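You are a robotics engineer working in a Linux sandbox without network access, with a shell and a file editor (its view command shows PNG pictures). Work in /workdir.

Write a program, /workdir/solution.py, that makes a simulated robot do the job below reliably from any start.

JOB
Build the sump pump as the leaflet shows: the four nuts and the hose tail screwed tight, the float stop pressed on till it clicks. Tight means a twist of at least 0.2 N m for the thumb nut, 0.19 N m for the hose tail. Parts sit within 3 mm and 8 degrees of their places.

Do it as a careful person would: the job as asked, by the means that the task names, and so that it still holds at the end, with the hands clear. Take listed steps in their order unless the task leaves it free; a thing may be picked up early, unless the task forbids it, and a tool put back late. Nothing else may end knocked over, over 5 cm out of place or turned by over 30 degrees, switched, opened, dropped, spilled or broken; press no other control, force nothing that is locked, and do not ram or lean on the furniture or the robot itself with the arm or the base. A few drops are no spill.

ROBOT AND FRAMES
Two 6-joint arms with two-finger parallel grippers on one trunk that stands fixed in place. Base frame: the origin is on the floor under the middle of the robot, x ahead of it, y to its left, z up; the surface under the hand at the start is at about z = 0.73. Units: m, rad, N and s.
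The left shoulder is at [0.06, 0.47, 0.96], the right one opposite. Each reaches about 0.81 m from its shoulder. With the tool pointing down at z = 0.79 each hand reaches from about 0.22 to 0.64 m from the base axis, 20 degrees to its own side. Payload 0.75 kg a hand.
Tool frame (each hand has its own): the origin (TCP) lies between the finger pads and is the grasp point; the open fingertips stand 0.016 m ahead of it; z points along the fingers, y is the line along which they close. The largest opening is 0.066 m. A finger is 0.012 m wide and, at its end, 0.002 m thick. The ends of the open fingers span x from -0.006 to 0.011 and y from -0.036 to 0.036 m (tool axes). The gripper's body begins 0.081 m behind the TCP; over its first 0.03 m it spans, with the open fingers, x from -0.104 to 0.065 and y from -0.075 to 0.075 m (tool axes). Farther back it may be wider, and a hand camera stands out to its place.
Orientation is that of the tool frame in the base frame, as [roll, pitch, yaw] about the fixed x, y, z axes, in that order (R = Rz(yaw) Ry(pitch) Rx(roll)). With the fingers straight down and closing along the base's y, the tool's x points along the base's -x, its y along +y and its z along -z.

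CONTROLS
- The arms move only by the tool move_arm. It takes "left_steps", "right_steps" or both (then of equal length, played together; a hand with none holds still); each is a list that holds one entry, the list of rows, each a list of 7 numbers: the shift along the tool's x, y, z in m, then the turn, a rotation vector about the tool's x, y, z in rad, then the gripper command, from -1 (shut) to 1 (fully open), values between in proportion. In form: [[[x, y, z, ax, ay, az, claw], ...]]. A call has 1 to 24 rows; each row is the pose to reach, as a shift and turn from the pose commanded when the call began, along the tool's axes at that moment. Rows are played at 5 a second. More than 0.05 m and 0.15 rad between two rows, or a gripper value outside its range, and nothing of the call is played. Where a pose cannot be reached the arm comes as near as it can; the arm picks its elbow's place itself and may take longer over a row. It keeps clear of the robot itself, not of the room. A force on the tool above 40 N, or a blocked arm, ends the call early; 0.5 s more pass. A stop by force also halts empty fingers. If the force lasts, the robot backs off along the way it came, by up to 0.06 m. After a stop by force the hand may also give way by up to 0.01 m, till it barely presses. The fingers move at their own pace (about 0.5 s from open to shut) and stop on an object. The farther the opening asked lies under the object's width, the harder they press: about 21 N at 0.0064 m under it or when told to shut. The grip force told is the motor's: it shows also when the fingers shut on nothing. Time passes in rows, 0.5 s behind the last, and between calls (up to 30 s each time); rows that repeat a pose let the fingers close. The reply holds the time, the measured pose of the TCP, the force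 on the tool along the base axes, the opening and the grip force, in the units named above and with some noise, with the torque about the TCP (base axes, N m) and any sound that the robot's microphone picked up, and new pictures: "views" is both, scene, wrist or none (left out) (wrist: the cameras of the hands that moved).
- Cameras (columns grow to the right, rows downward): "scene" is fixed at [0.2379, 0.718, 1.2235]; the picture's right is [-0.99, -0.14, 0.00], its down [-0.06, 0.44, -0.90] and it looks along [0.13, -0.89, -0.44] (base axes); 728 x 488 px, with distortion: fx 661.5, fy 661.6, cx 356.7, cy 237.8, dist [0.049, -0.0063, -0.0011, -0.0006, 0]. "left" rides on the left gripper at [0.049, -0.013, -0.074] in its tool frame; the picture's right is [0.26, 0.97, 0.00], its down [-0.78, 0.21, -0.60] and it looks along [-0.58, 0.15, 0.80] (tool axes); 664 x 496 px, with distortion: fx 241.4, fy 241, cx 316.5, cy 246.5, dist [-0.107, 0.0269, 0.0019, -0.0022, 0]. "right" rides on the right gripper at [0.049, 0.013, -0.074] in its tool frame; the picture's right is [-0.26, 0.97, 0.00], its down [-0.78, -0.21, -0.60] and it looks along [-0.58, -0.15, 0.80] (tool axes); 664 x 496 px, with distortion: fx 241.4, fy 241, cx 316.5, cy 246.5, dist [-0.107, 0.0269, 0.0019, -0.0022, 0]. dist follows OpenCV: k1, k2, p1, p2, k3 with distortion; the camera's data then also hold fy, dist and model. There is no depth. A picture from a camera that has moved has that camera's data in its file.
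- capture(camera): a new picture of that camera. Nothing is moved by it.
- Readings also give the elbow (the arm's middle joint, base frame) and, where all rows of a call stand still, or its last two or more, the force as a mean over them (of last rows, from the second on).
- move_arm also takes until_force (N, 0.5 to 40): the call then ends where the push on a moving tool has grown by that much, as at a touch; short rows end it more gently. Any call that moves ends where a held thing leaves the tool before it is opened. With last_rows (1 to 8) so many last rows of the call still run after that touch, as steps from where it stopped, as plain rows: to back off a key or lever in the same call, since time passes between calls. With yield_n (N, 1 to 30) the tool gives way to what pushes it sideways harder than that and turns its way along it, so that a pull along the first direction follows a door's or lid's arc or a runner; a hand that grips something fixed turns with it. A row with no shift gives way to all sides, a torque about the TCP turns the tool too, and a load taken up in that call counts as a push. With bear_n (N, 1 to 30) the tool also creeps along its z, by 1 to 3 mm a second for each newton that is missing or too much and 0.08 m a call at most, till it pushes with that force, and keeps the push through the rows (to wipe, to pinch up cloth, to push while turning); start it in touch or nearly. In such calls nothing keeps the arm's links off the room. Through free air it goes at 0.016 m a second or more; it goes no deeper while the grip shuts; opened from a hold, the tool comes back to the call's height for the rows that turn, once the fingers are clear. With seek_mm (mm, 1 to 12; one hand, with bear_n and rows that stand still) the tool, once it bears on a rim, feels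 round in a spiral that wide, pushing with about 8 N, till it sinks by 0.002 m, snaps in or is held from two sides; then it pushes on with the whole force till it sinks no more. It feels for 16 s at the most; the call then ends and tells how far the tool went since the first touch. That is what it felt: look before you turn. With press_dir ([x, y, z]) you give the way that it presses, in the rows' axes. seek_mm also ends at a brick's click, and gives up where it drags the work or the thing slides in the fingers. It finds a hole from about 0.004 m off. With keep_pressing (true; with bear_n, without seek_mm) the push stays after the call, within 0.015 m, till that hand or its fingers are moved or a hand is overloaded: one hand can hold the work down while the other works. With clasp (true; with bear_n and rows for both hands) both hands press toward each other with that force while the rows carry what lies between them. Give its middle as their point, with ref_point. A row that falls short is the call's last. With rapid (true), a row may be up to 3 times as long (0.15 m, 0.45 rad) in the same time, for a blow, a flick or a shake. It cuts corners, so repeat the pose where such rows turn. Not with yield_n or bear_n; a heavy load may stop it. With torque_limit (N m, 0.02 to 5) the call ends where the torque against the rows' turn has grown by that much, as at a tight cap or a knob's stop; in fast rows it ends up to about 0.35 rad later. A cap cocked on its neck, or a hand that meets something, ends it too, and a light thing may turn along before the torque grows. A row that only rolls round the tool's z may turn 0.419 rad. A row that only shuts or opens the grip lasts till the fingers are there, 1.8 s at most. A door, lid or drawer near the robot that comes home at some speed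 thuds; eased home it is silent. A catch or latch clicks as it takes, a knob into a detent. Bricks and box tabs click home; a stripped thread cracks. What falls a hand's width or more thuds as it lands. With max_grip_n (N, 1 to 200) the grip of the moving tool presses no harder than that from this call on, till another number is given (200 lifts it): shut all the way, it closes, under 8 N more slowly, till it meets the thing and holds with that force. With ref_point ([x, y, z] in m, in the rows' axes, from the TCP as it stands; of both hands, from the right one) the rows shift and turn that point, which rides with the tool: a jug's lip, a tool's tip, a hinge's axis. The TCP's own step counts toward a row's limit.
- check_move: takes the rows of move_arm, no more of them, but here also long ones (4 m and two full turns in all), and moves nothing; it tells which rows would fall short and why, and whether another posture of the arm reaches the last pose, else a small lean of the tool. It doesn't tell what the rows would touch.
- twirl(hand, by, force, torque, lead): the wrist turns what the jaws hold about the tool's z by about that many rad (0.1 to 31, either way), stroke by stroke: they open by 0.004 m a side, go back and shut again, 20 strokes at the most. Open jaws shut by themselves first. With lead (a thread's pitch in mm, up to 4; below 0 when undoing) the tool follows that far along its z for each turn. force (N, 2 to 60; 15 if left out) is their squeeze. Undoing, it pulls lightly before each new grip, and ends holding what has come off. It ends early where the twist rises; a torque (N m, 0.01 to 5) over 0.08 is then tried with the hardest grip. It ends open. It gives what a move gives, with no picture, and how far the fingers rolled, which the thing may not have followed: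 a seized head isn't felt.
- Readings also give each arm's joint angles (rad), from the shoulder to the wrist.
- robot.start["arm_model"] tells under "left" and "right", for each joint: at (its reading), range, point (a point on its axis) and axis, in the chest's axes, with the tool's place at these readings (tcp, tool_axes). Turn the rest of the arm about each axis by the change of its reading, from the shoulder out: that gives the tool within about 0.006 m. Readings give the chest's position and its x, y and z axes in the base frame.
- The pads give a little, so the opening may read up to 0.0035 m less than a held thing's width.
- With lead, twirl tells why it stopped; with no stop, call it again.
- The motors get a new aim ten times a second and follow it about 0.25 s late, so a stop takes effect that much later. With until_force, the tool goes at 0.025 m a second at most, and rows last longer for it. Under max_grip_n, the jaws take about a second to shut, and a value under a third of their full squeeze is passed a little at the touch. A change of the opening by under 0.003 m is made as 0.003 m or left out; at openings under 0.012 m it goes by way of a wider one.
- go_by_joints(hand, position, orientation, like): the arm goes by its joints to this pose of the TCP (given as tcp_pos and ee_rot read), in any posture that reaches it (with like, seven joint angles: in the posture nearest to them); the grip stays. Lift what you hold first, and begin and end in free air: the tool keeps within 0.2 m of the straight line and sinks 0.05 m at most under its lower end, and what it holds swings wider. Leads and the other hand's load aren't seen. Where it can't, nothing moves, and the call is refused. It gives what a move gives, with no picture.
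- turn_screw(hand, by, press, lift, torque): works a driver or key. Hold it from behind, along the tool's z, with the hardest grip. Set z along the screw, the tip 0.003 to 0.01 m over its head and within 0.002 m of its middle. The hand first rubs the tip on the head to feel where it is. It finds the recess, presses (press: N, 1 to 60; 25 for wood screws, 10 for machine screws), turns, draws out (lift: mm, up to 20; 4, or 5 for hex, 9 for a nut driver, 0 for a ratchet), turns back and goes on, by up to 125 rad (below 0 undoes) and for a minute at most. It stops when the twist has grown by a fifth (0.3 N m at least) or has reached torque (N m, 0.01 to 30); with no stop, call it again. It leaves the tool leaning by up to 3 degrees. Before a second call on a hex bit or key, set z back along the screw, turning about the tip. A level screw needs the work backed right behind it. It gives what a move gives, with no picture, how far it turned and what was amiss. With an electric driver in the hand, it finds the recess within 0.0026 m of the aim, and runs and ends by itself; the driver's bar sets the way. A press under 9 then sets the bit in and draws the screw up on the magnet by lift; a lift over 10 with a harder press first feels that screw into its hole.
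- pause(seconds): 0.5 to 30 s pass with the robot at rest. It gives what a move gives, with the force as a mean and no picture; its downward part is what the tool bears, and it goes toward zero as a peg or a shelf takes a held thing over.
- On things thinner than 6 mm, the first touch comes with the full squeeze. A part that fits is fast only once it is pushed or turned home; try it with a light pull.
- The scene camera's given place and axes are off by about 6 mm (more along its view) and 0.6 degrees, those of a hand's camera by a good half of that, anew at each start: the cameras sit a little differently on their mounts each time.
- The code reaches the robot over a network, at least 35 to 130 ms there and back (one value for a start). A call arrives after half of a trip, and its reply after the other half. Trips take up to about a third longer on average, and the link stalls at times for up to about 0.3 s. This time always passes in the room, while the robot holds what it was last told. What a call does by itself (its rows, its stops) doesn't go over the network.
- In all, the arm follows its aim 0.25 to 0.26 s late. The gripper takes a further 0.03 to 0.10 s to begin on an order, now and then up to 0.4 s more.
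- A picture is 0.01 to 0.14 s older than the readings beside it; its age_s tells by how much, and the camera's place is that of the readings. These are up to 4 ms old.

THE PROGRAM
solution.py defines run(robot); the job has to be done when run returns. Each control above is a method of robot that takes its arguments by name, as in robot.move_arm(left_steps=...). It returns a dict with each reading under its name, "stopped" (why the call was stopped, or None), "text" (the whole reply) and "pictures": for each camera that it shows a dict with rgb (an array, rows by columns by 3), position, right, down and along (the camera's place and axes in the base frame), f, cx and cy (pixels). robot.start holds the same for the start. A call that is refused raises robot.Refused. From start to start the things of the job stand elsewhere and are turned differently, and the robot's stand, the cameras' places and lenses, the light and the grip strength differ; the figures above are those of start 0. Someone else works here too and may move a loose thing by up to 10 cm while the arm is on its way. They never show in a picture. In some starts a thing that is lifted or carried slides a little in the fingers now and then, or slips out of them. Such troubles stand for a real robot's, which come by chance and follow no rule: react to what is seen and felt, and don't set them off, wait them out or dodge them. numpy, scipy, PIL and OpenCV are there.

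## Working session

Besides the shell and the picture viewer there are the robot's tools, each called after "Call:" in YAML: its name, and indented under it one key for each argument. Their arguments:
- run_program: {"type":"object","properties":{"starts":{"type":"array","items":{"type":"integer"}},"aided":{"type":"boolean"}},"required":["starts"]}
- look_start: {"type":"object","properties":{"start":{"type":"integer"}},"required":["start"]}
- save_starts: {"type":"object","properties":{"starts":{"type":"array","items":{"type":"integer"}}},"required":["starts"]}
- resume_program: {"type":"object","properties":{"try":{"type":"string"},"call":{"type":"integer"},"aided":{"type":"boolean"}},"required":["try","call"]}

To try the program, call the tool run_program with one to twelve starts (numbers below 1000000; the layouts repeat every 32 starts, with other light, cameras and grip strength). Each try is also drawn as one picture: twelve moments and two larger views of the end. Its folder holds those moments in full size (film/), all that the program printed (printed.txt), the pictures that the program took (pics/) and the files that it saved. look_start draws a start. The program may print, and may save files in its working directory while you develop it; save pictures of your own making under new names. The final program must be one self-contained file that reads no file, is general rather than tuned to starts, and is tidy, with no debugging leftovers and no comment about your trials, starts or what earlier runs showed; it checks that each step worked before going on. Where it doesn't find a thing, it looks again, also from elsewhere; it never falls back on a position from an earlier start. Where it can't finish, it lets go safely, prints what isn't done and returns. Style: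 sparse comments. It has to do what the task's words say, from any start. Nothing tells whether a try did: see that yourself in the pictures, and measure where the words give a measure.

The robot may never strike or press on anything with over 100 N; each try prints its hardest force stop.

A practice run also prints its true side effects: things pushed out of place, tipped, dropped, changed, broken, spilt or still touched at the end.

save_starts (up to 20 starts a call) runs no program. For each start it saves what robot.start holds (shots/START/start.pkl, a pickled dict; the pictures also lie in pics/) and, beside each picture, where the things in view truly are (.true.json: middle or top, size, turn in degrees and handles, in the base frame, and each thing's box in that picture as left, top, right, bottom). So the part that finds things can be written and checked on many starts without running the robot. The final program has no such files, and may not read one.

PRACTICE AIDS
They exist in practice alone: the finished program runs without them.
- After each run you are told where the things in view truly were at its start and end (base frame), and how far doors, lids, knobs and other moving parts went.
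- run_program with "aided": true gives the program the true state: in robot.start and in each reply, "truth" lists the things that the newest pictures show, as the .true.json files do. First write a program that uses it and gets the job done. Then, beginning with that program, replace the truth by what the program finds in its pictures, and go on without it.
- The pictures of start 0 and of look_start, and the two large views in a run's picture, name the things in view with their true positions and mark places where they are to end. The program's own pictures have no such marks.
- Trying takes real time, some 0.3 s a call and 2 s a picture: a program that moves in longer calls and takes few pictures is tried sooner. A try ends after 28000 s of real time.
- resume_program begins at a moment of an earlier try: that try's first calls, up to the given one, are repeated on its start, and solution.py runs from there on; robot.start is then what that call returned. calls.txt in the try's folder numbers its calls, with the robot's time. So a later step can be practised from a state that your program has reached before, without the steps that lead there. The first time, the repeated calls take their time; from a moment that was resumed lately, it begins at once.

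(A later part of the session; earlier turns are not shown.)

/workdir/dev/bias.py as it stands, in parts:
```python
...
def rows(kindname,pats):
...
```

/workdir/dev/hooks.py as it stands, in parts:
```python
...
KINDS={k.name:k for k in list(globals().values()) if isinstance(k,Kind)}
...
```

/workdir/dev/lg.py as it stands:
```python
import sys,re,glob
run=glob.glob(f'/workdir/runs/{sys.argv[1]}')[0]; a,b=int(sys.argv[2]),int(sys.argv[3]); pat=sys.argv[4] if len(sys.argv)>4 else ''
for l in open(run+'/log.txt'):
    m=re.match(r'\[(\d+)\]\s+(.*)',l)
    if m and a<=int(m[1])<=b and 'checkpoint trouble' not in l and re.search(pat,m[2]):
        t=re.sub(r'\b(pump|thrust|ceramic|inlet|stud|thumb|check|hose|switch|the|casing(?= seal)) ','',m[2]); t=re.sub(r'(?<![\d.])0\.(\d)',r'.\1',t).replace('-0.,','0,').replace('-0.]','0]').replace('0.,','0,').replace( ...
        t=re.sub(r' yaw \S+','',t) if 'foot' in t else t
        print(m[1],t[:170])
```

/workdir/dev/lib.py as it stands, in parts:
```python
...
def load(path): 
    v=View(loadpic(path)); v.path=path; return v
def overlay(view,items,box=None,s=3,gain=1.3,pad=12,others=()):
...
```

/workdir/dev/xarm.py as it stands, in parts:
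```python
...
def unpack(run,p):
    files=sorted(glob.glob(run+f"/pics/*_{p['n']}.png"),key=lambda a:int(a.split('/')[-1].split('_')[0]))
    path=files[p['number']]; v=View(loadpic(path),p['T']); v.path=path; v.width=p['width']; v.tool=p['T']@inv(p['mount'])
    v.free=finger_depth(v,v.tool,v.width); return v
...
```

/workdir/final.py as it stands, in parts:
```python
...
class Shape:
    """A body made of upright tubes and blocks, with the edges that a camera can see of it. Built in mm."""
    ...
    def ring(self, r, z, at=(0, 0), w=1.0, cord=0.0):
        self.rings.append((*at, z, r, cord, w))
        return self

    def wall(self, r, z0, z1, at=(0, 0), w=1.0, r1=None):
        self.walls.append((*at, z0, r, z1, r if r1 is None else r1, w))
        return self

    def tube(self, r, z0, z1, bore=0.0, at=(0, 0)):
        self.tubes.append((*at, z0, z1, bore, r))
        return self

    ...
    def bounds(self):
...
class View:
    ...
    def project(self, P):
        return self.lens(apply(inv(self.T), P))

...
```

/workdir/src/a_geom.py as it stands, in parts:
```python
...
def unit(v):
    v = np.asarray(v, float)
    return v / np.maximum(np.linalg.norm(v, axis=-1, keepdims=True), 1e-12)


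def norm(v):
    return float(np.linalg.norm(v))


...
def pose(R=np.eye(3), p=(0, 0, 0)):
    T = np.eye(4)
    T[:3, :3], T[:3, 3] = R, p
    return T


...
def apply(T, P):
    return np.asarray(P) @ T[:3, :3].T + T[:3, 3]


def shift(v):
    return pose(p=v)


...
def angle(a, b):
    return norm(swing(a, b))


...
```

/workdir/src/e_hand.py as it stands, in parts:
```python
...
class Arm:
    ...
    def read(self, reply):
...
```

```bash
cd /workdir; cat > dev/wset.py <<'E'
exec(open('/workdir/dev/bias.py').read().split("if __name__")[0])
def dataset(kind,pats):
  out=[]
  for run,c,w,ft,truth,end,nw in rows(kind.name,pats):
    lo,hi=kind.shape.bounds(); m=apply(w['P'],(lo+hi)/2)
    tw=[t for t in truth if t['name']==kind.name]; tf=[t for t in truth if t['name']=='pump foot']
    if not tw or not tf: continue
    tw=min(tw,key=lambda t:norm(m-t['centre'])); tf=tf[0]
    lo2,hi2=FOOT.shape.bounds(); TF=pose(rot(Z*tf['yaw']*DEG),tf['centre'])@shift(-(lo2+hi2)/2)
    mt=apply(ft['P']@inv(TF),np.array(tw['centre']))
    out.append(dict(run=run,c=c,w=w,true=shift(mt-m)@w['P'],tw=tw,left=end[1],nw=nw))
  return out
if __name__=='__main__':
  for name in sys.argv[1:]:
    D=dataset(KINDS[name],['045','044','043']); pickle.dump(D,open(f'/tmp/set_{name.split()[-1]}.pkl','wb')); print(name,len(D),D[0]['tw'])
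E
export OMP_NUM_THREADS=1 OPENBLAS_NUM_THREADS=1; python3 dev/wset.py 'stud washer' 'check valve' 'thrust bush' 'thumb nut' 'impeller' 'float stop' 'hose tail' 'switch float' 'ceramic shaft'
cat > /tmp/v.py <<'E'
exec(open('/workdir/dev/xarm.py').read())
import sys
D=pickle.load(open('/tmp/set_washer.pkl','rb'))
pick=[('045_start120',449),('045_start145',552),('045_start127',573),('045_start111',595),('044_start99',422),('045_start145',432)]
ims=[]
for r,c in pick:
    d=next(d for d in D if r in d['run'] and d['c']==c); v=unpack(d['run'],d['w'])
    uv=v.project(d['true'][:3,3][None])[0]; box=(uv[0]-36,uv[1]-27,uv[0]+36,uv[1]+27)
    ims.append(np.vstack([overlay(v,[(WASHER.shape,T)],box=box,s=6,gain=1.5) for T in (d['w']['P'],d['true'])]))
Image.fromarray(np.vstack([np.hstack(ims[:3]),np.hstack(ims[3:])])).save('/tmp/m.png')
E
python3 /tmp/v.py
```

```text
stud washer 141 {'name': 'stud washer', 'centre': [0.447, 0.118, 0.853], 'size': [0.018, 0.018, 0.002], 'yaw': -90.0, 'tilt': 2, 'foot_top_z': [0.852, 0.855]}
check valve 31 {'name': 'check valve', 'centre': [0.449, -0.071, 0.841], 'size': [0.019, 0.019, 0.034], 'yaw': 15.0, 'tilt': 1, 'foot_top_z': [0.823, 0.858]}
thrust bush 39 {'name': 'thrust bush', 'centre': [0.449, 0.021, 0.844], 'size': [0.017, 0.017, 0.009], 'yaw': 117.0, 'tilt': 1, 'foot_top_z': [0.839, 0.848]}
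thumb nut 109 {'name': 'thumb nut', 'centre': [0.507, -0.188, 0.749], 'size': [0.026, 0.026, 0.014], 'yaw': -52.0, 'tilt': 0, 'foot_top_z': [0.742, 0.756]}
impeller 38 {'name': 'impeller', 'centre': [0.451, 0.021, 0.86], 'size': [0.044, 0.044, 0.044], 'yaw': 35.0, 'tilt': 0, 'foot_top_z': [0.837, 0.882]}
float stop 1 {'name': 'float stop', 'centre': [0.421, -0.011, 0.86], 'size': [0.018, 0.018, 0.016], 'yaw': -88.0, 'tilt': 1, 'foot_top_z': [0.852, 0.868]}
hose tail 1 {'name': 'hose tail', 'centre': [0.414, -0.196, 0.86], 'size': [0.042, 0.042, 0.048], 'yaw': -114.0, 'tilt': 1, 'foot_top_z': [0.835, 0.884]}
switch float 25 {'name': 'switch float', 'centre': [0.444, 0.117, 0.87], 'size': [0.042, 0.042, 0.036], 'yaw': -145.0, 'tilt': 180, 'foot_top_z': [0.852, 0.888]}
ceramic shaft 38 {'name': 'ceramic shaft', 'centre': [0.45, 0.024, 0.824], 'size': [0.008, 0.008, 0.074], 'yaw': -103.0, 'tilt': 1, 'foot_top_z': [0.787, 0.861]}
```

View /tmp/m.png

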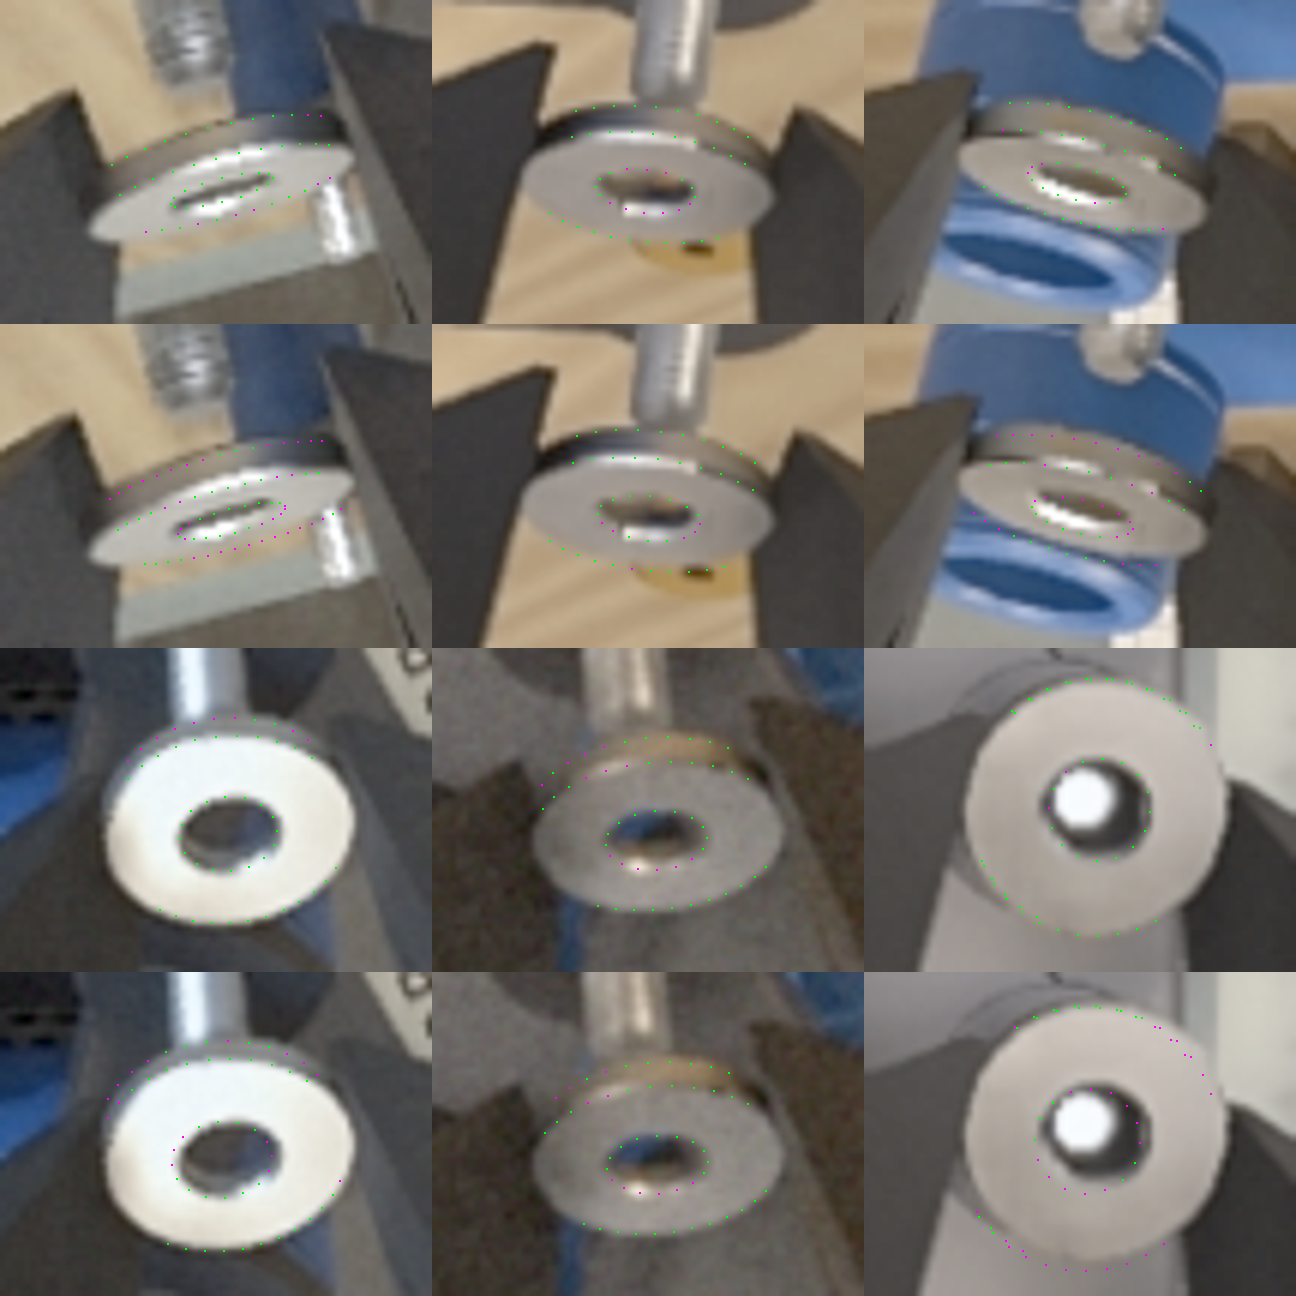

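```bash
cd /workdir; cat > /tmp/v2.py <<'E'
exec(open('/workdir/dev/xarm.py').read())
import sys
D=pickle.load(open('/tmp/set_washer.pkl','rb'))
V=[unpack(d['run'],d['w']) for d in D]
def ev(shape,bare,sig=0.003,spreads=(2.5,1.5,1,1),show=False):
    shape.middle=Z*0.001; R=[]
    for d,v in zip(D,V):
        u=copy.copy(v)
        if bare: u.free=np.full_like(v.free,9)
        f=fit([u],shape,d['w']['P'],[sig]*3+[.04,.04,.02],spreads)
        e=apply(f.T,shape.middle)-apply(d['true'],WASHER.shape.middle); ray=unit(d['true'][:3,3]-v.T[:3,3]); el=90-angle(ray,-f.T[:3,2])/DEG
        R.append((el,e@ray*1e3,f.score,norm(e-ray*(e@ray))*1e3))
    R=np.array(R); s=''
    for a,b in((-10,22),(22,45),(45,65),(65,91)):
        k=(R[:,0]>=a)&(R[:,0]<b); s+=' | n%d %+.1f sd %.1f max %.1f'%(k.sum(),R[k,1].mean(),R[k,1].std(),abs(R[k,1]).max())
    return s+' score %.2f'%R[:,2].mean(),R
def W(r=8.9,h=3.55,t=2,wh=1,wb=.3,wall=0):
    s=Shape().tube(r,0,t,h-.05).ring(r,t).ring(h,t,w=wh).ring(r,0,w=wb)
    return s.wall(r,0,t,w=wall) if wall else s
if __name__=='__main__':
  print('masked',ev(W(),False)[0])
  for kw in [{},dict(r=8.8),dict(r=9),dict(h=3.4),dict(h=3.3),dict(wh=0.3),dict(wh=.01),dict(wb=1),dict(wall=1)]:
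    print(kw,ev(W(**kw),True)[0])
E
export OMP_NUM_THREADS=1 OPENBLAS_NUM_THREADS=1; time python3 /tmp/v2.py
```

```text
masked  | n16 +3.0 sd 1.7 max 5.2 | n48 +1.6 sd 1.3 max 5.0 | n44 +0.9 sd 1.3 max 3.0 | n33 +0.9 sd 1.0 max 3.9 score 0.69
{}  | n16 +3.0 sd 1.3 max 4.2 | n48 +2.4 sd 0.9 max 4.8 | n44 +1.6 sd 1.1 max 3.5 | n33 +1.0 sd 0.9 max 3.2 score 0.72
{'r': 8.8}  | n16 +2.5 sd 1.1 max 3.5 | n48 +1.6 sd 1.0 max 4.1 | n44 +0.8 sd 1.1 max 2.7 | n33 +0.1 sd 0.9 max 2.3 score 0.72
{'r': 9}  | n16 +3.4 sd 1.5 max 4.7 | n48 +3.1 sd 0.9 max 5.5 | n44 +2.4 sd 1.2 max 4.4 | n33 +2.0 sd 0.9 max 4.3 score 0.71
{'h': 3.4}  | n16 +3.0 sd 1.2 max 4.3 | n48 +2.3 sd 1.0 max 4.7 | n44 +1.5 sd 1.2 max 3.3 | n33 +0.9 sd 0.9 max 3.1 score 0.71
{'h': 3.3}  | n16 +3.0 sd 1.2 max 4.3 | n48 +2.3 sd 1.0 max 4.6 | n44 +1.5 sd 1.2 max 3.2 | n33 +0.8 sd 0.9 max 2.9 score 0.70
{'wh': 0.3}  | n16 +3.0 sd 1.2 max 4.3 | n48 +2.4 sd 0.9 max 4.6 | n44 +1.6 sd 1.3 max 3.4 | n33 +1.0 sd 0.9 max 3.2 score 0.73
{'wh': 0.01}  | n16 +3.0 sd 1.2 max 4.4 | n48 +2.4 sd 0.9 max 4.6 | n44 +1.6 sd 1.3 max 3.5 | n33 +1.0 sd 0.9 max 3.2 score 0.73
{'wb': 1}  | n16 +2.3 sd 1.2 max 3.8 | n48 +2.0 sd 1.0 max 4.6 | n44 +1.5 sd 1.3 max 3.6 | n33 +1.1 sd 1.0 max 3.3 score 0.69
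{'wall': 1}  | n16 +3.1 sd 1.5 max 4.2 | n48 +2.5 sd 1.0 max 5.0 | n44 +1.6 sd 1.1 max 3.5 | n33 +1.0 sd 0.9 max 3.3 score 0.72
real	0m15.318s
user	0m14.957s
sys	0m0.308s
```

```bash
cd /workdir; cat > /tmp/v3.py <<'E'
exec(open('/workdir/dev/xarm.py').read())
import sys
for name,kind in (('washer',WASHER),('valve',VALVE),('bush',BUSH),('nut',NUT),('impeller',IMPELLER),('float',FLOAT),('shaft',SHAFT)):
    D=pickle.load(open(f'/tmp/set_{name}.pkl','rb')); R=[]
    for d in D:
        P=d['w']['P']; C=d['w']['T']; lo,hi=kind.shape.bounds(); m=apply(P,(lo+hi)/2); e=m-apply(d['true'],(lo+hi)/2); ray=unit(m-C[:3,3]); el=np.arcsin(-ray[2])/DEG
        if norm(e)>0.012: continue
        R.append((el,e@ray*1e3,(m-d['tw']['centre'])@ray*1e3,norm(e-ray*(e@ray))*1e3))
    R=np.array(R); s=''
    for a,b in((-10,22),(22,45),(45,65),(65,91)):
        k=(R[:,0]>=a)&(R[:,0]<b)
        if k.sum(): s+=' | %d n%d rel %+.1f sd %.1f abs %+.1f sd %.1f'%(a,k.sum(),R[k,1].mean(),R[k,1].std(),R[k,2].mean(),R[k,2].std())
    print(name,s)
E
export OMP_NUM_THREADS=1 OPENBLAS_NUM_THREADS=1; python3 /tmp/v3.py;  python3 dev/bias.py 'check valve' 045 044 | cut -c1-150
```

```text
washer  | -10 n16 rel +3.1 sd 1.5 abs +3.9 sd 3.0 | 22 n48 rel +1.6 sd 1.3 abs +0.9 sd 3.0 | 45 n45 rel +1.0 sd 1.6 abs +0.9 sd 2.3 | 65 n32 rel +1.1 sd 0.8 abs +1.1 sd 1.3
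valve  | 22 n6 rel -2.9 sd 2.2 abs -4.0 sd 3.4 | 45 n14 rel -0.4 sd 1.3 abs -0.5 sd 2.9 | 65 n11 rel -0.3 sd 1.5 abs -0.9 sd 2.1
bush  | -10 n2 rel +3.2 sd 0.1 abs +3.1 sd 0.6 | 22 n12 rel +2.3 sd 0.9 abs +1.8 sd 2.5 | 45 n22 rel +2.0 sd 0.5 abs +1.2 sd 2.1 | 65 n3 rel +1.5 sd 0.4 abs +2.0 sd 2.0
nut  | -10 n1 rel +2.3 sd 0.0 abs -1.8 sd 0.0 | 22 n6 rel +0.8 sd 0.3 abs +0.7 sd 3.8 | 45 n46 rel +0.9 sd 0.6 abs +0.7 sd 1.9 | 65 n6 rel +1.2 sd 0.7 abs +1.3 sd 1.2
impeller  | -10 n4 rel -0.4 sd 0.3 abs -1.8 sd 0.6 | 22 n4 rel -0.2 sd 0.2 abs -0.6 sd 1.3 | 45 n28 rel +0.1 sd 0.3 abs -0.8 sd 2.0 | 65 n2 rel -0.8 sd 0.7 abs +1.8 sd 1.9
float  | 22 n3 rel +1.1 sd 1.4 abs -1.5 sd 1.5 | 45 n18 rel +0.1 sd 0.7 abs +0.1 sd 1.4 | 65 n4 rel -0.1 sd 0.6 abs +0.6 sd 0.7
shaft  | -10 n1 rel +0.1 sd 0.0 abs -0.9 sd 0.0 | 22 n26 rel -0.1 sd 1.1 abs -0.6 sd 2.5 | 45 n11 rel +0.6 sd 1.0 abs -1.0 sd 1.6
045_100 1140 l lean 50 el 66 rel [-0.5,-0.1,-0.1] ray/side/up [-0.1,0.2,-0.5] held [-0.8,0.2,22.2] w 2 left -0.3
045_101 1033 r lean  1 el 65 rel [0.1,-0.4,-0.8] ray/side/up [0.7,0.4,-0.4] held [2.6,-0.2,24.8] w 0 left -0.5
045_108 1186 r lean  5 el 60 rel [-0.4,-0.9,-0.4] ray/side/up [0.1,0.8,-0.7] held [3.5,0.3,22.3] w 0 left -4.2
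045_111 1111 r lean 22 el 44 rel [-3.3,-2.5,2.6] ray/side/up [-4.8,0.2,-1.] held [6.4,0.7,22.8] w 3 left 6.8
045_111 1161 r lean 12 el 54 rel [-1.4,-1.1,0.7] ray/side/up [-1.6,0.6,-0.9] held [5.8,0.2,24.] w 0 left -2.3
045_119 1227 r lean 23 el 45 rel [-1.,-3.2,0.9] ray/side/up [-2.9,1.,-1.6] held [6.5,0.5,22.7] w 1 left -0.0
045_119 1269 r lean 11 el 57 rel [-0.7,-1.6,0.8] ray/side/up [-1.2,1.5,-0.3] held [5.2,-0.3,25.2] w 1 left -2.8
045_124 980 l lean 12 el 77 rel [-0.8,-0.2,-0.1] ray/side/up [0.3,-0.1,0.7] held [2.,-0.,26.1] w 0 left -4.3
045_127 1567 r lean  1 el 65 rel [-1.7,0.2,1.] ray/side/up [-1.5,-0.6,-1.] held [2.4,-0.2,24.] w 1 left -2.1
045_98 1035 r lean 73 el 47 rel [1.2,0.7,-1.2] ray/side/up [1.8,-0.1,0.2] held [-4.5,-0.4,15.3] w 2 left 3.8
045_98 1061 r lean 68 el 52 rel [-1.3,0.2,-1.] ray/side/up [1.4,-0.9,0.2] held [-3.7,-0.1,14.8] w 2 left 2.4
044_102 1145 r lean  0 el 65 rel [-1.,0.,0.5] ray/side/up [-0.9,-0.2,-0.6] held [3.5,0.1,24.7] w 0 left -3.0
044_103 934 r lean  1 el 67 rel [-1.3,-0.7,0.1] ray/side/up [-0.7,0.4,-1.3] held [2.9,0.1,24.9] w 0 left -2.7
044_105 1161 r lean 22 el 45 rel [0.5,-0.2,-1.1] ray/side/up [1.2,0.1,-0.3] held [6.9,-0.3,22.3] w 0 left -4.8
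044_112 1017 l lean  2 el 64 rel [-1.9,1.2,1.1] ray/side/up [-2.,-0.3,-1.5] held [3.1,0.1,25.4] w 0 left -2.4
044_115 1031 l lean  5 el 60 rel [-1.3,-0.5,0.2] ray/side/up [-0.8,0.7,-0.9] held [3.5,-0.1,24.2] w 0 left -3.5
044_117 972 r lean 33 el 35 rel [1.5,-3.4,1.7] ray/side/up [-4.,-0.7,-0.7] held [8.9,0.2,22.4] w 1 left -1.0
044_118 1052 r lean  2 el 66 rel [-1.3,-0.2,0.2] ray/side/up [-0.8,0.,-1.1] held [3.6,-0.1,25.6] w 1 left -3.0
044_121 1009 r lean  0 el 66 rel [-0.2,-0.4,0.9] ray/side/up [-1.,0.4,0.1] held [2.,-0.1,23.7] w 0 left -2.8
044_122 1117 l lean 37 el 29 rel [1.3,-1.1,-0.3] ray/side/up [1.4,0.8,0.4] held [8.1,-0.,24.1] w 0 left -4.0
044_96 1067 r lean  2 el 66 rel [-1.1,-1.3,1.2] ray/side/up [-1.5,1.3,-0.5] held [1.2,-0.1,23.5] w 1 left -2.6
044_99 975 r lean  1 el 65 rel [-0.1,0.5,-0.3] ray/side/up [0.2,-0.5,-0.2] held [2.2,-0.2,24.5] w 0 left -4.0
```

```bash
cd /workdir; cat > dev/geo.py <<'E'
exec(open('/workdir/dev/xarm.py').read())
import sys
def load(name):
    D=pickle.load(open(f'/tmp/set_{name}.pkl','rb')); D=[d for d in D if norm((d['true']-d['w']['P'])[:3,3])<0.008]
    for d in D: d['v']=unpack(d['run'],d['w']); d['v'].rgb=None
    return D
def bare(v):
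    u=copy.copy(v); u.free=np.full_like(v.free,9); return u
def raycov(d,along,side=.001,ang=.04):
    T=d['true']; ray=unit(T[:3,3]-d['v'].T[:3,3])@T[:3,:3]; C=np.diag([side**2]*3+[ang**2,ang**2,1e-4]); C[:3,:3]+=np.outer(ray,ray)*(along**2-side**2); return C
def held(D,shape,mid,mask):
    shape.middle=mid; s=n=0
    for d in D:
        v=d['v'] if mask else bare(d['v']); ray=unit(apply(d['true'],mid)-v.T[:3,3]); T0=shift(ray*((d['true']-d['w']['P'])[:3,3]@ray))@d['w']['P']
        f=fit([v],shape,T0,raycov(d,.0001),(1.5,1,1)); s+=f.score; n+=1
    return s/n
def ev(D,shape,mid,mask,sig=0.003,spreads=(2.5,1.5,1,1)):
    shape.middle=mid; R=[]
    for d in D:
        v=d['v'] if mask else bare(d['v']); f=fit([v],shape,d['w']['P'],[sig]*3+[.04,.04,.02],spreads)
        e=apply(f.T,mid)-apply(d['true'],mid); ray=unit(apply(d['true'],mid)-v.T[:3,3]); el=np.arcsin(-ray[2])/DEG
        R.append((el,e@ray*1e3,f.score,norm((f.T-d['true'])[:2,3])*1e3))
    R=np.array(R); s=''
    for a,b in((-10,22),(22,45),(45,65),(65,91)):
        k=(R[:,0]>=a)&(R[:,0]<b)
        if k.sum(): s+=' | n%d %+.1f sd %.1f max %.1f'%(k.sum(),R[k,1].mean(),R[k,1].std(),abs(R[k,1]).max())
    return s+' score %.3f xy %.2f'%(R[:,2].mean(),np.sqrt((R[:,3]**2).mean()))
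def descend(D,make,g,mid,mask,steps=(.3,.15,.08)):
    best=held(D,make(**g),mid,mask)
    for st in steps:
        for k in g:
            for sgn in (1,-1):
                moved_=False
                while True:
                    h={**g,k:round(g[k]+sgn*st,3)}; s=held(D,make(**h),mid,mask)
                    if s<=best: break
                    best,g,moved_=s,h,True
                if moved_: break
        print(st,round(best,4),g,flush=True)
    return g
E
cat > /tmp/g1.py <<'E'
exec(open('/workdir/dev/geo.py').read())
D=load('washer')[::2]
def W(r,h,rb,zb,zh): return Shape().tube(min(r,rb),zb,2,h).ring(r,2).ring(h,zh).ring(rb,zb)
g=descend(D,W,dict(r=8.8,h=3.5,rb=8.9,zb=0,zh=2),Z*.001,False)
D=load('washer')
print(ev(D,W(**g),Z*.001,False)); print(ev(D,W(**g),Z*.001,True))
E
cat > /tmp/g2.py <<'E'
exec(open('/workdir/dev/geo.py').read())
D=load('bush')
def B(r,h,rw,rb,zb): return Shape().tube(min(r,rw,rb),zb,9,h).wall(rw,0,9).ring(r,9).ring(h,9).ring(rb,zb,w=.5).ring(h,0,w=.5)
print(ev(D,BUSH.shape,Z*.0045,True),'\n',ev(D,BUSH.shape,Z*.0045,False))
g=descend(D,B,dict(r=8.4,h=5.2,rw=8.4,rb=8.4,zb=0),Z*.0045,True)
print(ev(D,B(**g),Z*.0045,False)); print(ev(D,B(**g),Z*.0045,True))
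D=load('valve')
def Vv(r,z,rs,rt,zt): return Shape().tube(r,0,3).ring(r,z).tube(min(rs,rt),3,zt).wall(rs,3,33.8).ring(rs,3,w=.3).ring(rt,zt,w=.7)
print(ev(D,VALVE.shape,Z*.017,True),'\n',ev(D,VALVE.shape,Z*.017,False))
g=descend(D,Vv,dict(r=9.7,z=2.7,rs=4.8,rt=4.8,zt=33.8),Z*.017,True)
print(ev(D,Vv(**g),Z*.017,False)); print(ev(D,Vv(**g),Z*.017,True))
E
export OMP_NUM_THREADS=1 OPENBLAS_NUM_THREADS=1; python3 /tmp/g1.py > /tmp/g1.out 2>&1 & python3 /tmp/g2.py; wait; cat /tmp/g1.out
```

```text
 | n2 +3.7 sd 0.6 max 4.3 | n12 +2.5 sd 0.8 max 3.6 | n22 +1.9 sd 0.6 max 3.0 | n3 +1.8 sd 0.9 max 3.0 score 0.727 xy 1.88 
  | n2 +3.8 sd 0.4 max 4.2 | n12 +3.1 sd 0.4 max 3.8 | n22 +2.2 sd 0.5 max 3.2 | n3 +2.1 sd 0.5 max 2.7 score 0.735 xy 2.09
0.3 0.7138 {'r': 8.1, 'h': 5.2, 'rw': 9.0, 'rb': 8.1, 'zb': 0}
0.15 0.7243 {'r': 8.25, 'h': 5.2, 'rw': 9.0, 'rb': 8.1, 'zb': 0}
0.08 0.7243 {'r': 8.25, 'h': 5.2, 'rw': 9.0, 'rb': 8.1, 'zb': 0}
 | n2 +3.2 sd 0.2 max 3.4 | n12 +1.8 sd 0.5 max 2.7 | n22 +0.6 sd 0.5 max 1.5 | n3 +0.4 sd 0.5 max 1.2 score 0.704 xy 1.41
 | n2 +2.8 sd 0.6 max 3.3 | n12 +1.4 sd 0.7 max 2.4 | n22 +0.3 sd 0.6 max 1.3 | n3 +0.3 sd 0.8 max 1.4 score 0.728 xy 1.22
 | n6 -3.0 sd 2.7 max 6.4 | n16 -1.6 sd 1.5 max 4.0 | n9 -0.5 sd 1.9 max 4.6 score 0.720 xy 2.13 
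  | n6 -2.5 sd 2.6 max 5.9 | n16 -1.2 sd 1.6 max 4.4 | n9 +0.8 sd 2.8 max 6.4 score 0.638 xy 1.94
0.3 0.7226 {'r': 10.0, 'z': 1.8, 'rs': 4.8, 'rt': 4.8, 'zt': 33.8}
0.15 0.7307 {'r': 10.0, 'z': 1.65, 'rs': 4.8, 'rt': 4.95, 'zt': 33.8}
0.08 0.7394 {'r': 9.92, 'z': 1.57, 'rs': 4.8, 'rt': 4.87, 'zt': 34.04}
 | n6 +0.6 sd 2.4 max 5.5 | n16 +0.7 sd 1.3 max 3.0 | n9 +2.1 sd 2.5 max 7.2 score 0.670 xy 1.57
 | n6 -0.1 sd 2.6 max 5.3 | n16 +0.5 sd 1.4 max 3.4 | n9 +0.8 sd 1.9 max 5.7 score 0.743 xy 1.58
0.3 0.6939 {'r': 8.8, 'h': 3.5, 'rb': 8.9, 'zb': -0.3, 'zh': 2}
0.15 0.7003 {'r': 8.8, 'h': 3.5, 'rb': 8.75, 'zb': -0.3, 'zh': 2}
0.08 0.7019 {'r': 8.72, 'h': 3.5, 'rb': 8.75, 'zb': -0.3, 'zh': 2}
 | n16 +2.1 sd 1.2 max 3.5 | n48 +1.0 sd 1.1 max 3.7 | n45 +0.1 sd 1.2 max 2.9 | n32 -0.6 sd 1.0 max 2.6 score 0.708 xy 1.35
 | n16 +3.2 sd 1.5 max 5.1 | n48 +1.1 sd 1.5 max 4.4 | n45 -0.0 sd 1.4 max 4.3 | n32 -0.5 sd 1.3 max 2.9 score 0.685 xy 1.71
```

```bash
cd /workdir; python3 dev/seat.py valve 045 044 | cut -c1-400; python3 dev/lg.py 045_start98 990 1075 'PLAN|see valve|TROUBLE|start|left' | head -50
```

```text
045_start100 |5.4,-.7,-.2 |1.3,-1.3,.3 |-1.4,-3.4,1.0 |-2.7,-4.5,1.6 |-4.1,-4.9,2.1 T(missed the check valve) T(missed the check valve) 
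  1124 l g50 l50 S.7,1.2,27 |0,1.9,25 |-1.2,1.7,24 |.3,-.1,15 |.5,.0,12 |.3,1.4,7.2 |-.4,1.0,4.2 |-1.4,1.4,4.1 W-.4,-.1,4.0 |-1.3,1.3,4.0 W-.5,-.2,3.7 |-.7,1.3,4.1 L-.8,1.4,4.2 C0,-.1,.2/.2,.3,0
045_start101 |-.5,-.9,2.5 |-.1,-1.0,-.4 |1.1,-.8,-.8 |2.5,-.5,-.7 
  1025 r g1 l1 S-.7,-.1,28 |.3,.4,26 |.3,.4,23 |-.1,0,20 |-.4,.4,17 |.1,.4,12 |.3,-.1,8.7 |-.2,-.2,2.6 |.6,-.2,.3 L-.5,.6,4.1 C.1,.7,1.8/-.2,-.4,.0
045_start108 |-1.1,3.3,1.2 |-1.1,3.5,-.2 |-1.3,4.1,-.5 
  1178 r g5 l5 S.5,.5,27 |-2.0,-.4,23 |-.8,.3,20 |-.3,0,17 |-.4,-.2,15 |-.4,.1,9.7 |.1,.0,4.7 |-.4,.0,.5 |-.2,.3,.2 L-.2,-.2,.3 C-.1,.6,1.5/.1,-.8,0
045_start111 
  1102 r g22 l22 S.8,.0,28 |1.8,-.4,27 |3.3,-1.1,27 W-3.1,.4,24 |-1.4,.5,21 |-1.3,-.3,17 |-1.4,-.3,16 |-1.5,-.3,9.5 |-1.2,-.3,5.1 |.1,-.2,3.9 |2.2,-.2,3.8 W-1.3,.4,3.7 |2.8,.3,4.0 W-1.3,.6,3.6 |2.1,-.4,3.8 L-15,.9,11 T(k valve does not go in) 
  1127 r g57 l57 T(e has to be aimed anew) |0,-.2,4.7 |-.9,-.2,2.0 |-.4,-.4,1.7 |1.9,-1.3,1.6 
  1153 r g12 l12 S-.4,-.3,28 |.4,.2,25 |.3,.6,24 |-.1,.4,19 |-.7,.1,16 |-.7,.1,16 |-.1,.1,11 |-1.3,-.1,5.2 |.3,.1,1.6 |.3,-.1,1.4 L-6.4,.8,2.2 C-.2,-.2,1.4/-1.0,-.3,0
045_start119 |.0,.9,7.7 |-2.3,.9,2.1 |.9,1.2,1.0 |1.8,1.2,.7 T(ve is not where it was) 
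  1215 r g23 l23 S-.5,1.1,26 |1.5,0,27 |.4,.2,19 |1.0,-.8,18 |1.0,-.7,16 |1.2,-.8,11 |1.0,-.8,5.5 |1.6,-.4,3.8 |2.2,-.5,3.8 W1.1,-.7,3.7 |2.1,-1.0,3.7 L-4.8,-.6,4.5 T(k valve does not go in) |.4,1.1,3.8 |2.0,3.2,2.9 |2.7,3.4,2.7 
  1261 r g11 l12 S1.2,.6,29 |.1,.1,26 |.0,.3,23 |-.5,.0,18 |.2,.5,17 |.1,.6,16 |-1.1,-.3,8.6 |-.1,.9,7.0 |.1,.4,2.9 |1.1,.5,2.6 W-1.1,.5,2.3 |.5,.2,2.1 L-5.5,1.6,1.7 C-1.2,.1,.8/-.4,.4,0
045_start120 
045_start123 
045_start124 
  971 l g12 l12 S-.2,-.7,27 |.1,-.7,20 |.4,-.3,18 |.6,-.3,17 |.4,-.5,13 |.4,.3,7.5 |-.2,-.1,1.0 |-1.2,.2,.1 |-1.4,.4,.2 L-1.0,.5,.2 C-.4,.2,.6/-.1,-.6,.0
045_start127 |.2,.4,4.0 |1.7,.7,1.2 |2.4,.7,1.2 
  1559 r g1 l1 S.6,-.2,28 |.1,.8,26 |-.2,.1,22 |.1,-.1,20 |-1.2,.1,16 |-1.4,-.1,15 |-1.2,-.1,9.6 |-.6,-.1,5.0 |.8,.0,2.4 |.9,-.1,2.2 W.3,-.2,2.4 |.8,-.2,2.3 L1.3,-.2,2.4 C.5,-.2,2.2/-.8,-.1,.0
045_start145 
045_start97 
045_start98 |-6.9,.8,-.1 |-3.1,1.0,.3 |-.3,1.6,.9 |.6,2.6,1.6 
  1026 r g73 l73 S-.5,-.1,29 |.8,1.3,25 |-.1,-1.1,24 |-.9,-1.5,22 |-1.7,-1.6,19 |-1.4,-.5,18 |-1.5,-.5,13 |-1.6,-1.5,9.6 |-2.5,-1.5,7.2 |-3.4,-1.3,7.3 W-1.4,.2,10 |-1.6,-1.6,7.4 |-2.7,-1.2,7.0 W-.4,0,7.2 |-1.2,-1.0,7.2 L-3.2,-.9,8.3 T(k valve does not go in) 
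  1051 r g67 l67 S.2,0,26 |-.1,-.9,22 |-.2,-.6,19 |-.2,-.6,17 |-.5,0,15 |-.5,-.3,9.9 |-.7,.4,7.2 |-.8,.5,7.1 W-1.2,-1.2,7.0 |-1.7,.1,6.8 W-1.9,-.3,6.9 |-1.9,-.1,6.9 L-1.9,-.3,6.9 T(k valve does not go in) T(o move the check valve) T(o move the check valve) T(o move the check valve) T(o move the check valve) T(o move the check valve) T(o move the check valve) T(o move the check valve)
044_start102 
  1140 r g0 l0 S-.1,-.2,28 |.6,-.1,24 |-.8,.2,20 |.1,-.4,18 |.2,.2,14 |.1,-.4,14 |.7,-.1,6.6 |.1,.1,1.8 |1.5,.1,1.4 |1.2,.1,1.2 L1.2,-.2,1.5 C.4,0,2.6/-.6,-.7,0
044_start103 
  926 r g1 l1 S-1.0,-.8,27 |-.9,-.2,24 |-.4,-.1,22 |.1,.2,19 |.4,-.3,17 |-1.3,-.2,11 |-1.1,-.2,6.1 |.5,-.3,2.2 |.6,-.4,1.7 L.8,-.3,1.8 C-.3,-.2,2.0/-.4,-.2,0
044_start105 
  1151 r g25 l24 S-.1,.6,28 |.8,.3,25 |.5,-.4,22 |.8,-.6,19 |1.3,-1.1,17 |.9,-.3,15 |.8,-.6,12 |.9,-1.1,6.8 |.8,-.9,2.1 |1.6,.3,-.3 L1.5,0,-.3 C-.3,.5,1.3/-.7,-2.5,.0
044_start112 
  1007 l g1 l2 S-.5,.8,27 |-.7,.8,24 |-.7,.6,21 |-1.0,.7,18 |-.9,.8,15 |-.1,.6,10 |-.2,.7,5.2 |.3,.7,2.0 |.7,.7,1.9 L.7,.6,2.1 C.1,.5,2.3/.3,-1.3,0
044_start113 
044_start115 
  1023 l g5 l5 S.6,.5,29 |-.1,.1,26 |.9,-.4,25 |.4,-.5,22 |.4,-.7,18 |.3,-.3,16 |.4,-.2,13 |-1.2,.1,5.9 |-1.0,.3,1.8 |-.2,-.2,.9 L-.1,.1,1.0 C.2,-.5,2.2/.5,-1.4,0
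044_start117 
  963 r g34 l34 S.0,-.8,29 |.4,.3,28 |-.9,.4,26 |-2.1,.2,20 |-2.0,-.8,18 |-1.8,-.8,15 |-1.4,-.3,9.7 |-1.9,.2,5.5 |-1.6,.0,3.2 |-1.5,-.6,3.0 W-1.6,.0,3.1 |-1.4,-1.0,3.1 L-1.9,-.8,3.5 C-1.0,-.1,.9/0,-2.3,.0
044_start118 |-.8,-.8,4.5 |-.4,-.1,1.5 |.0,.2,1.3 |2.0,1.4,1.1 
  1046 r g1 l1 S.4,-.1,28 |1.2,.6,25 |.8,.6,24 |.6,.5,23 W-.9,-.9,22 |-.2,-.6,19 |.3,.3,16 |.2,.4,11 |.2,.5,5.7 |0,.4,1.5 |.2,.4,1.4 L.7,-.1,1.5 C-.5,.2,1.8/.1,-.8,.0
044_start121 |.5,.3,5.5 |0,.2,.6 |.5,.2,.6 |2.5,.1,.1 
  1001 r g1 l1 S.8,0,29 |.4,.7,26 |.3,.7,24 |-.1,.5,20 |-.8,.5,16 |-.1,.5,16 |.0,.4,10 |.2,.5,4.9 |.2,.2,1.7 |.4,.2,1.6 L.3,.1,1.7 C.5,.2,2.1/-.5,-.8,0
044_start122 T(s now the measured one) 
  1109 l g37 l37 S-.5,.3,26 |-.4,1.8,24 |.8,.7,20 |.7,1.0,16 |.7,1.0,16 |1.2,-.5,12 |.8,.5,6.4 |.6,.4,2.6 |1.7,.5,.7 L.6,.7,.5 C-.5,.1,1.2/.2,-1.1,0
044_start96 |-1.1,.0,2.2 |1.8,-.7,2.0 |3.7,-.8,1.8 
  1059 r g1 l1 S-.3,.6,27 |-1.0,.0,25 |-.7,.2,21 |0,.1,19 |.2,0,17 |-.1,.6,12 |-.5,.2,6.7 |-1.4,.1,2.4 |-.4,.3,2.1 W-.2,-.3,2.2 |.6,-.1,1.8 L.4,-.4,1.9 C.1,-.3,1.8/-.4,-.8,0
044_start99 |-.5,.9,2.8 |-1.2,.3,.2 |-.1,.9,-.2 |.7,1.3,-.6 
  967 r g1 l1 S.3,-1.1,28 |-.4,.6,25 |.2,-.2,23 |.7,-.6,20 |.1,-.5,17 |.1,-.5,15 |.1,-.7,10 |.0,-.7,4.4 |.2,-.5,.6 |-.5,-.2,.5 L-.2,-.3,.5 C-.5,.3,1.8/0,-.6,0
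991 PLAN valve 5.6 relay take - put left .4 at [349.3,120,751.7] grasp 132 lean 42 w 9
1009 PLAN valve 7.5 direct take right .8 at [353.5,114.7,754.7] grasp 75 lean 29 w 10 put right 4.8 at [414.5,-184.,791.] grasp 75 lean 75 w 10
1026 PLAN valve 2.0 direct take - put right 2.0 at [414.5,-184.,791.] grasp 73 lean 73 w 9
1035 start [-.5,-.1,28.9] [-.1,.3,-.1]
1050 left 3.82 [-3.2,-.9,8.3] [-.4,7.,.2]
1050 TROUBLE valve does not go in
1051 PLAN valve 1.9 direct take - put right 1.9 at [413.7,-185.,789.7] grasp 67 lean 67 w 9
1061 start [.2,0,26.3] [-.3,0,.1]
1073 left 2.41 [-1.9,-.3,6.9] [-.2,.6,.4]
1073 TROUBLE valve does not go in
1074 PLAN valve None
1074 TROUBLE no way was found to move valve
1074 PLAN valve None
1074 TROUBLE no way was found to move valve
1074 PLAN valve None
1074 TROUBLE no way was found to move valve
1074 PLAN valve None
1074 TROUBLE no way was found to move valve
1074 PLAN valve None
1074 TROUBLE no way was found to move valve
1074 PLAN valve None
1074 TROUBLE no way was found to move valve
1074 PLAN valve None
1074 TROUBLE no way was found to move valve
```

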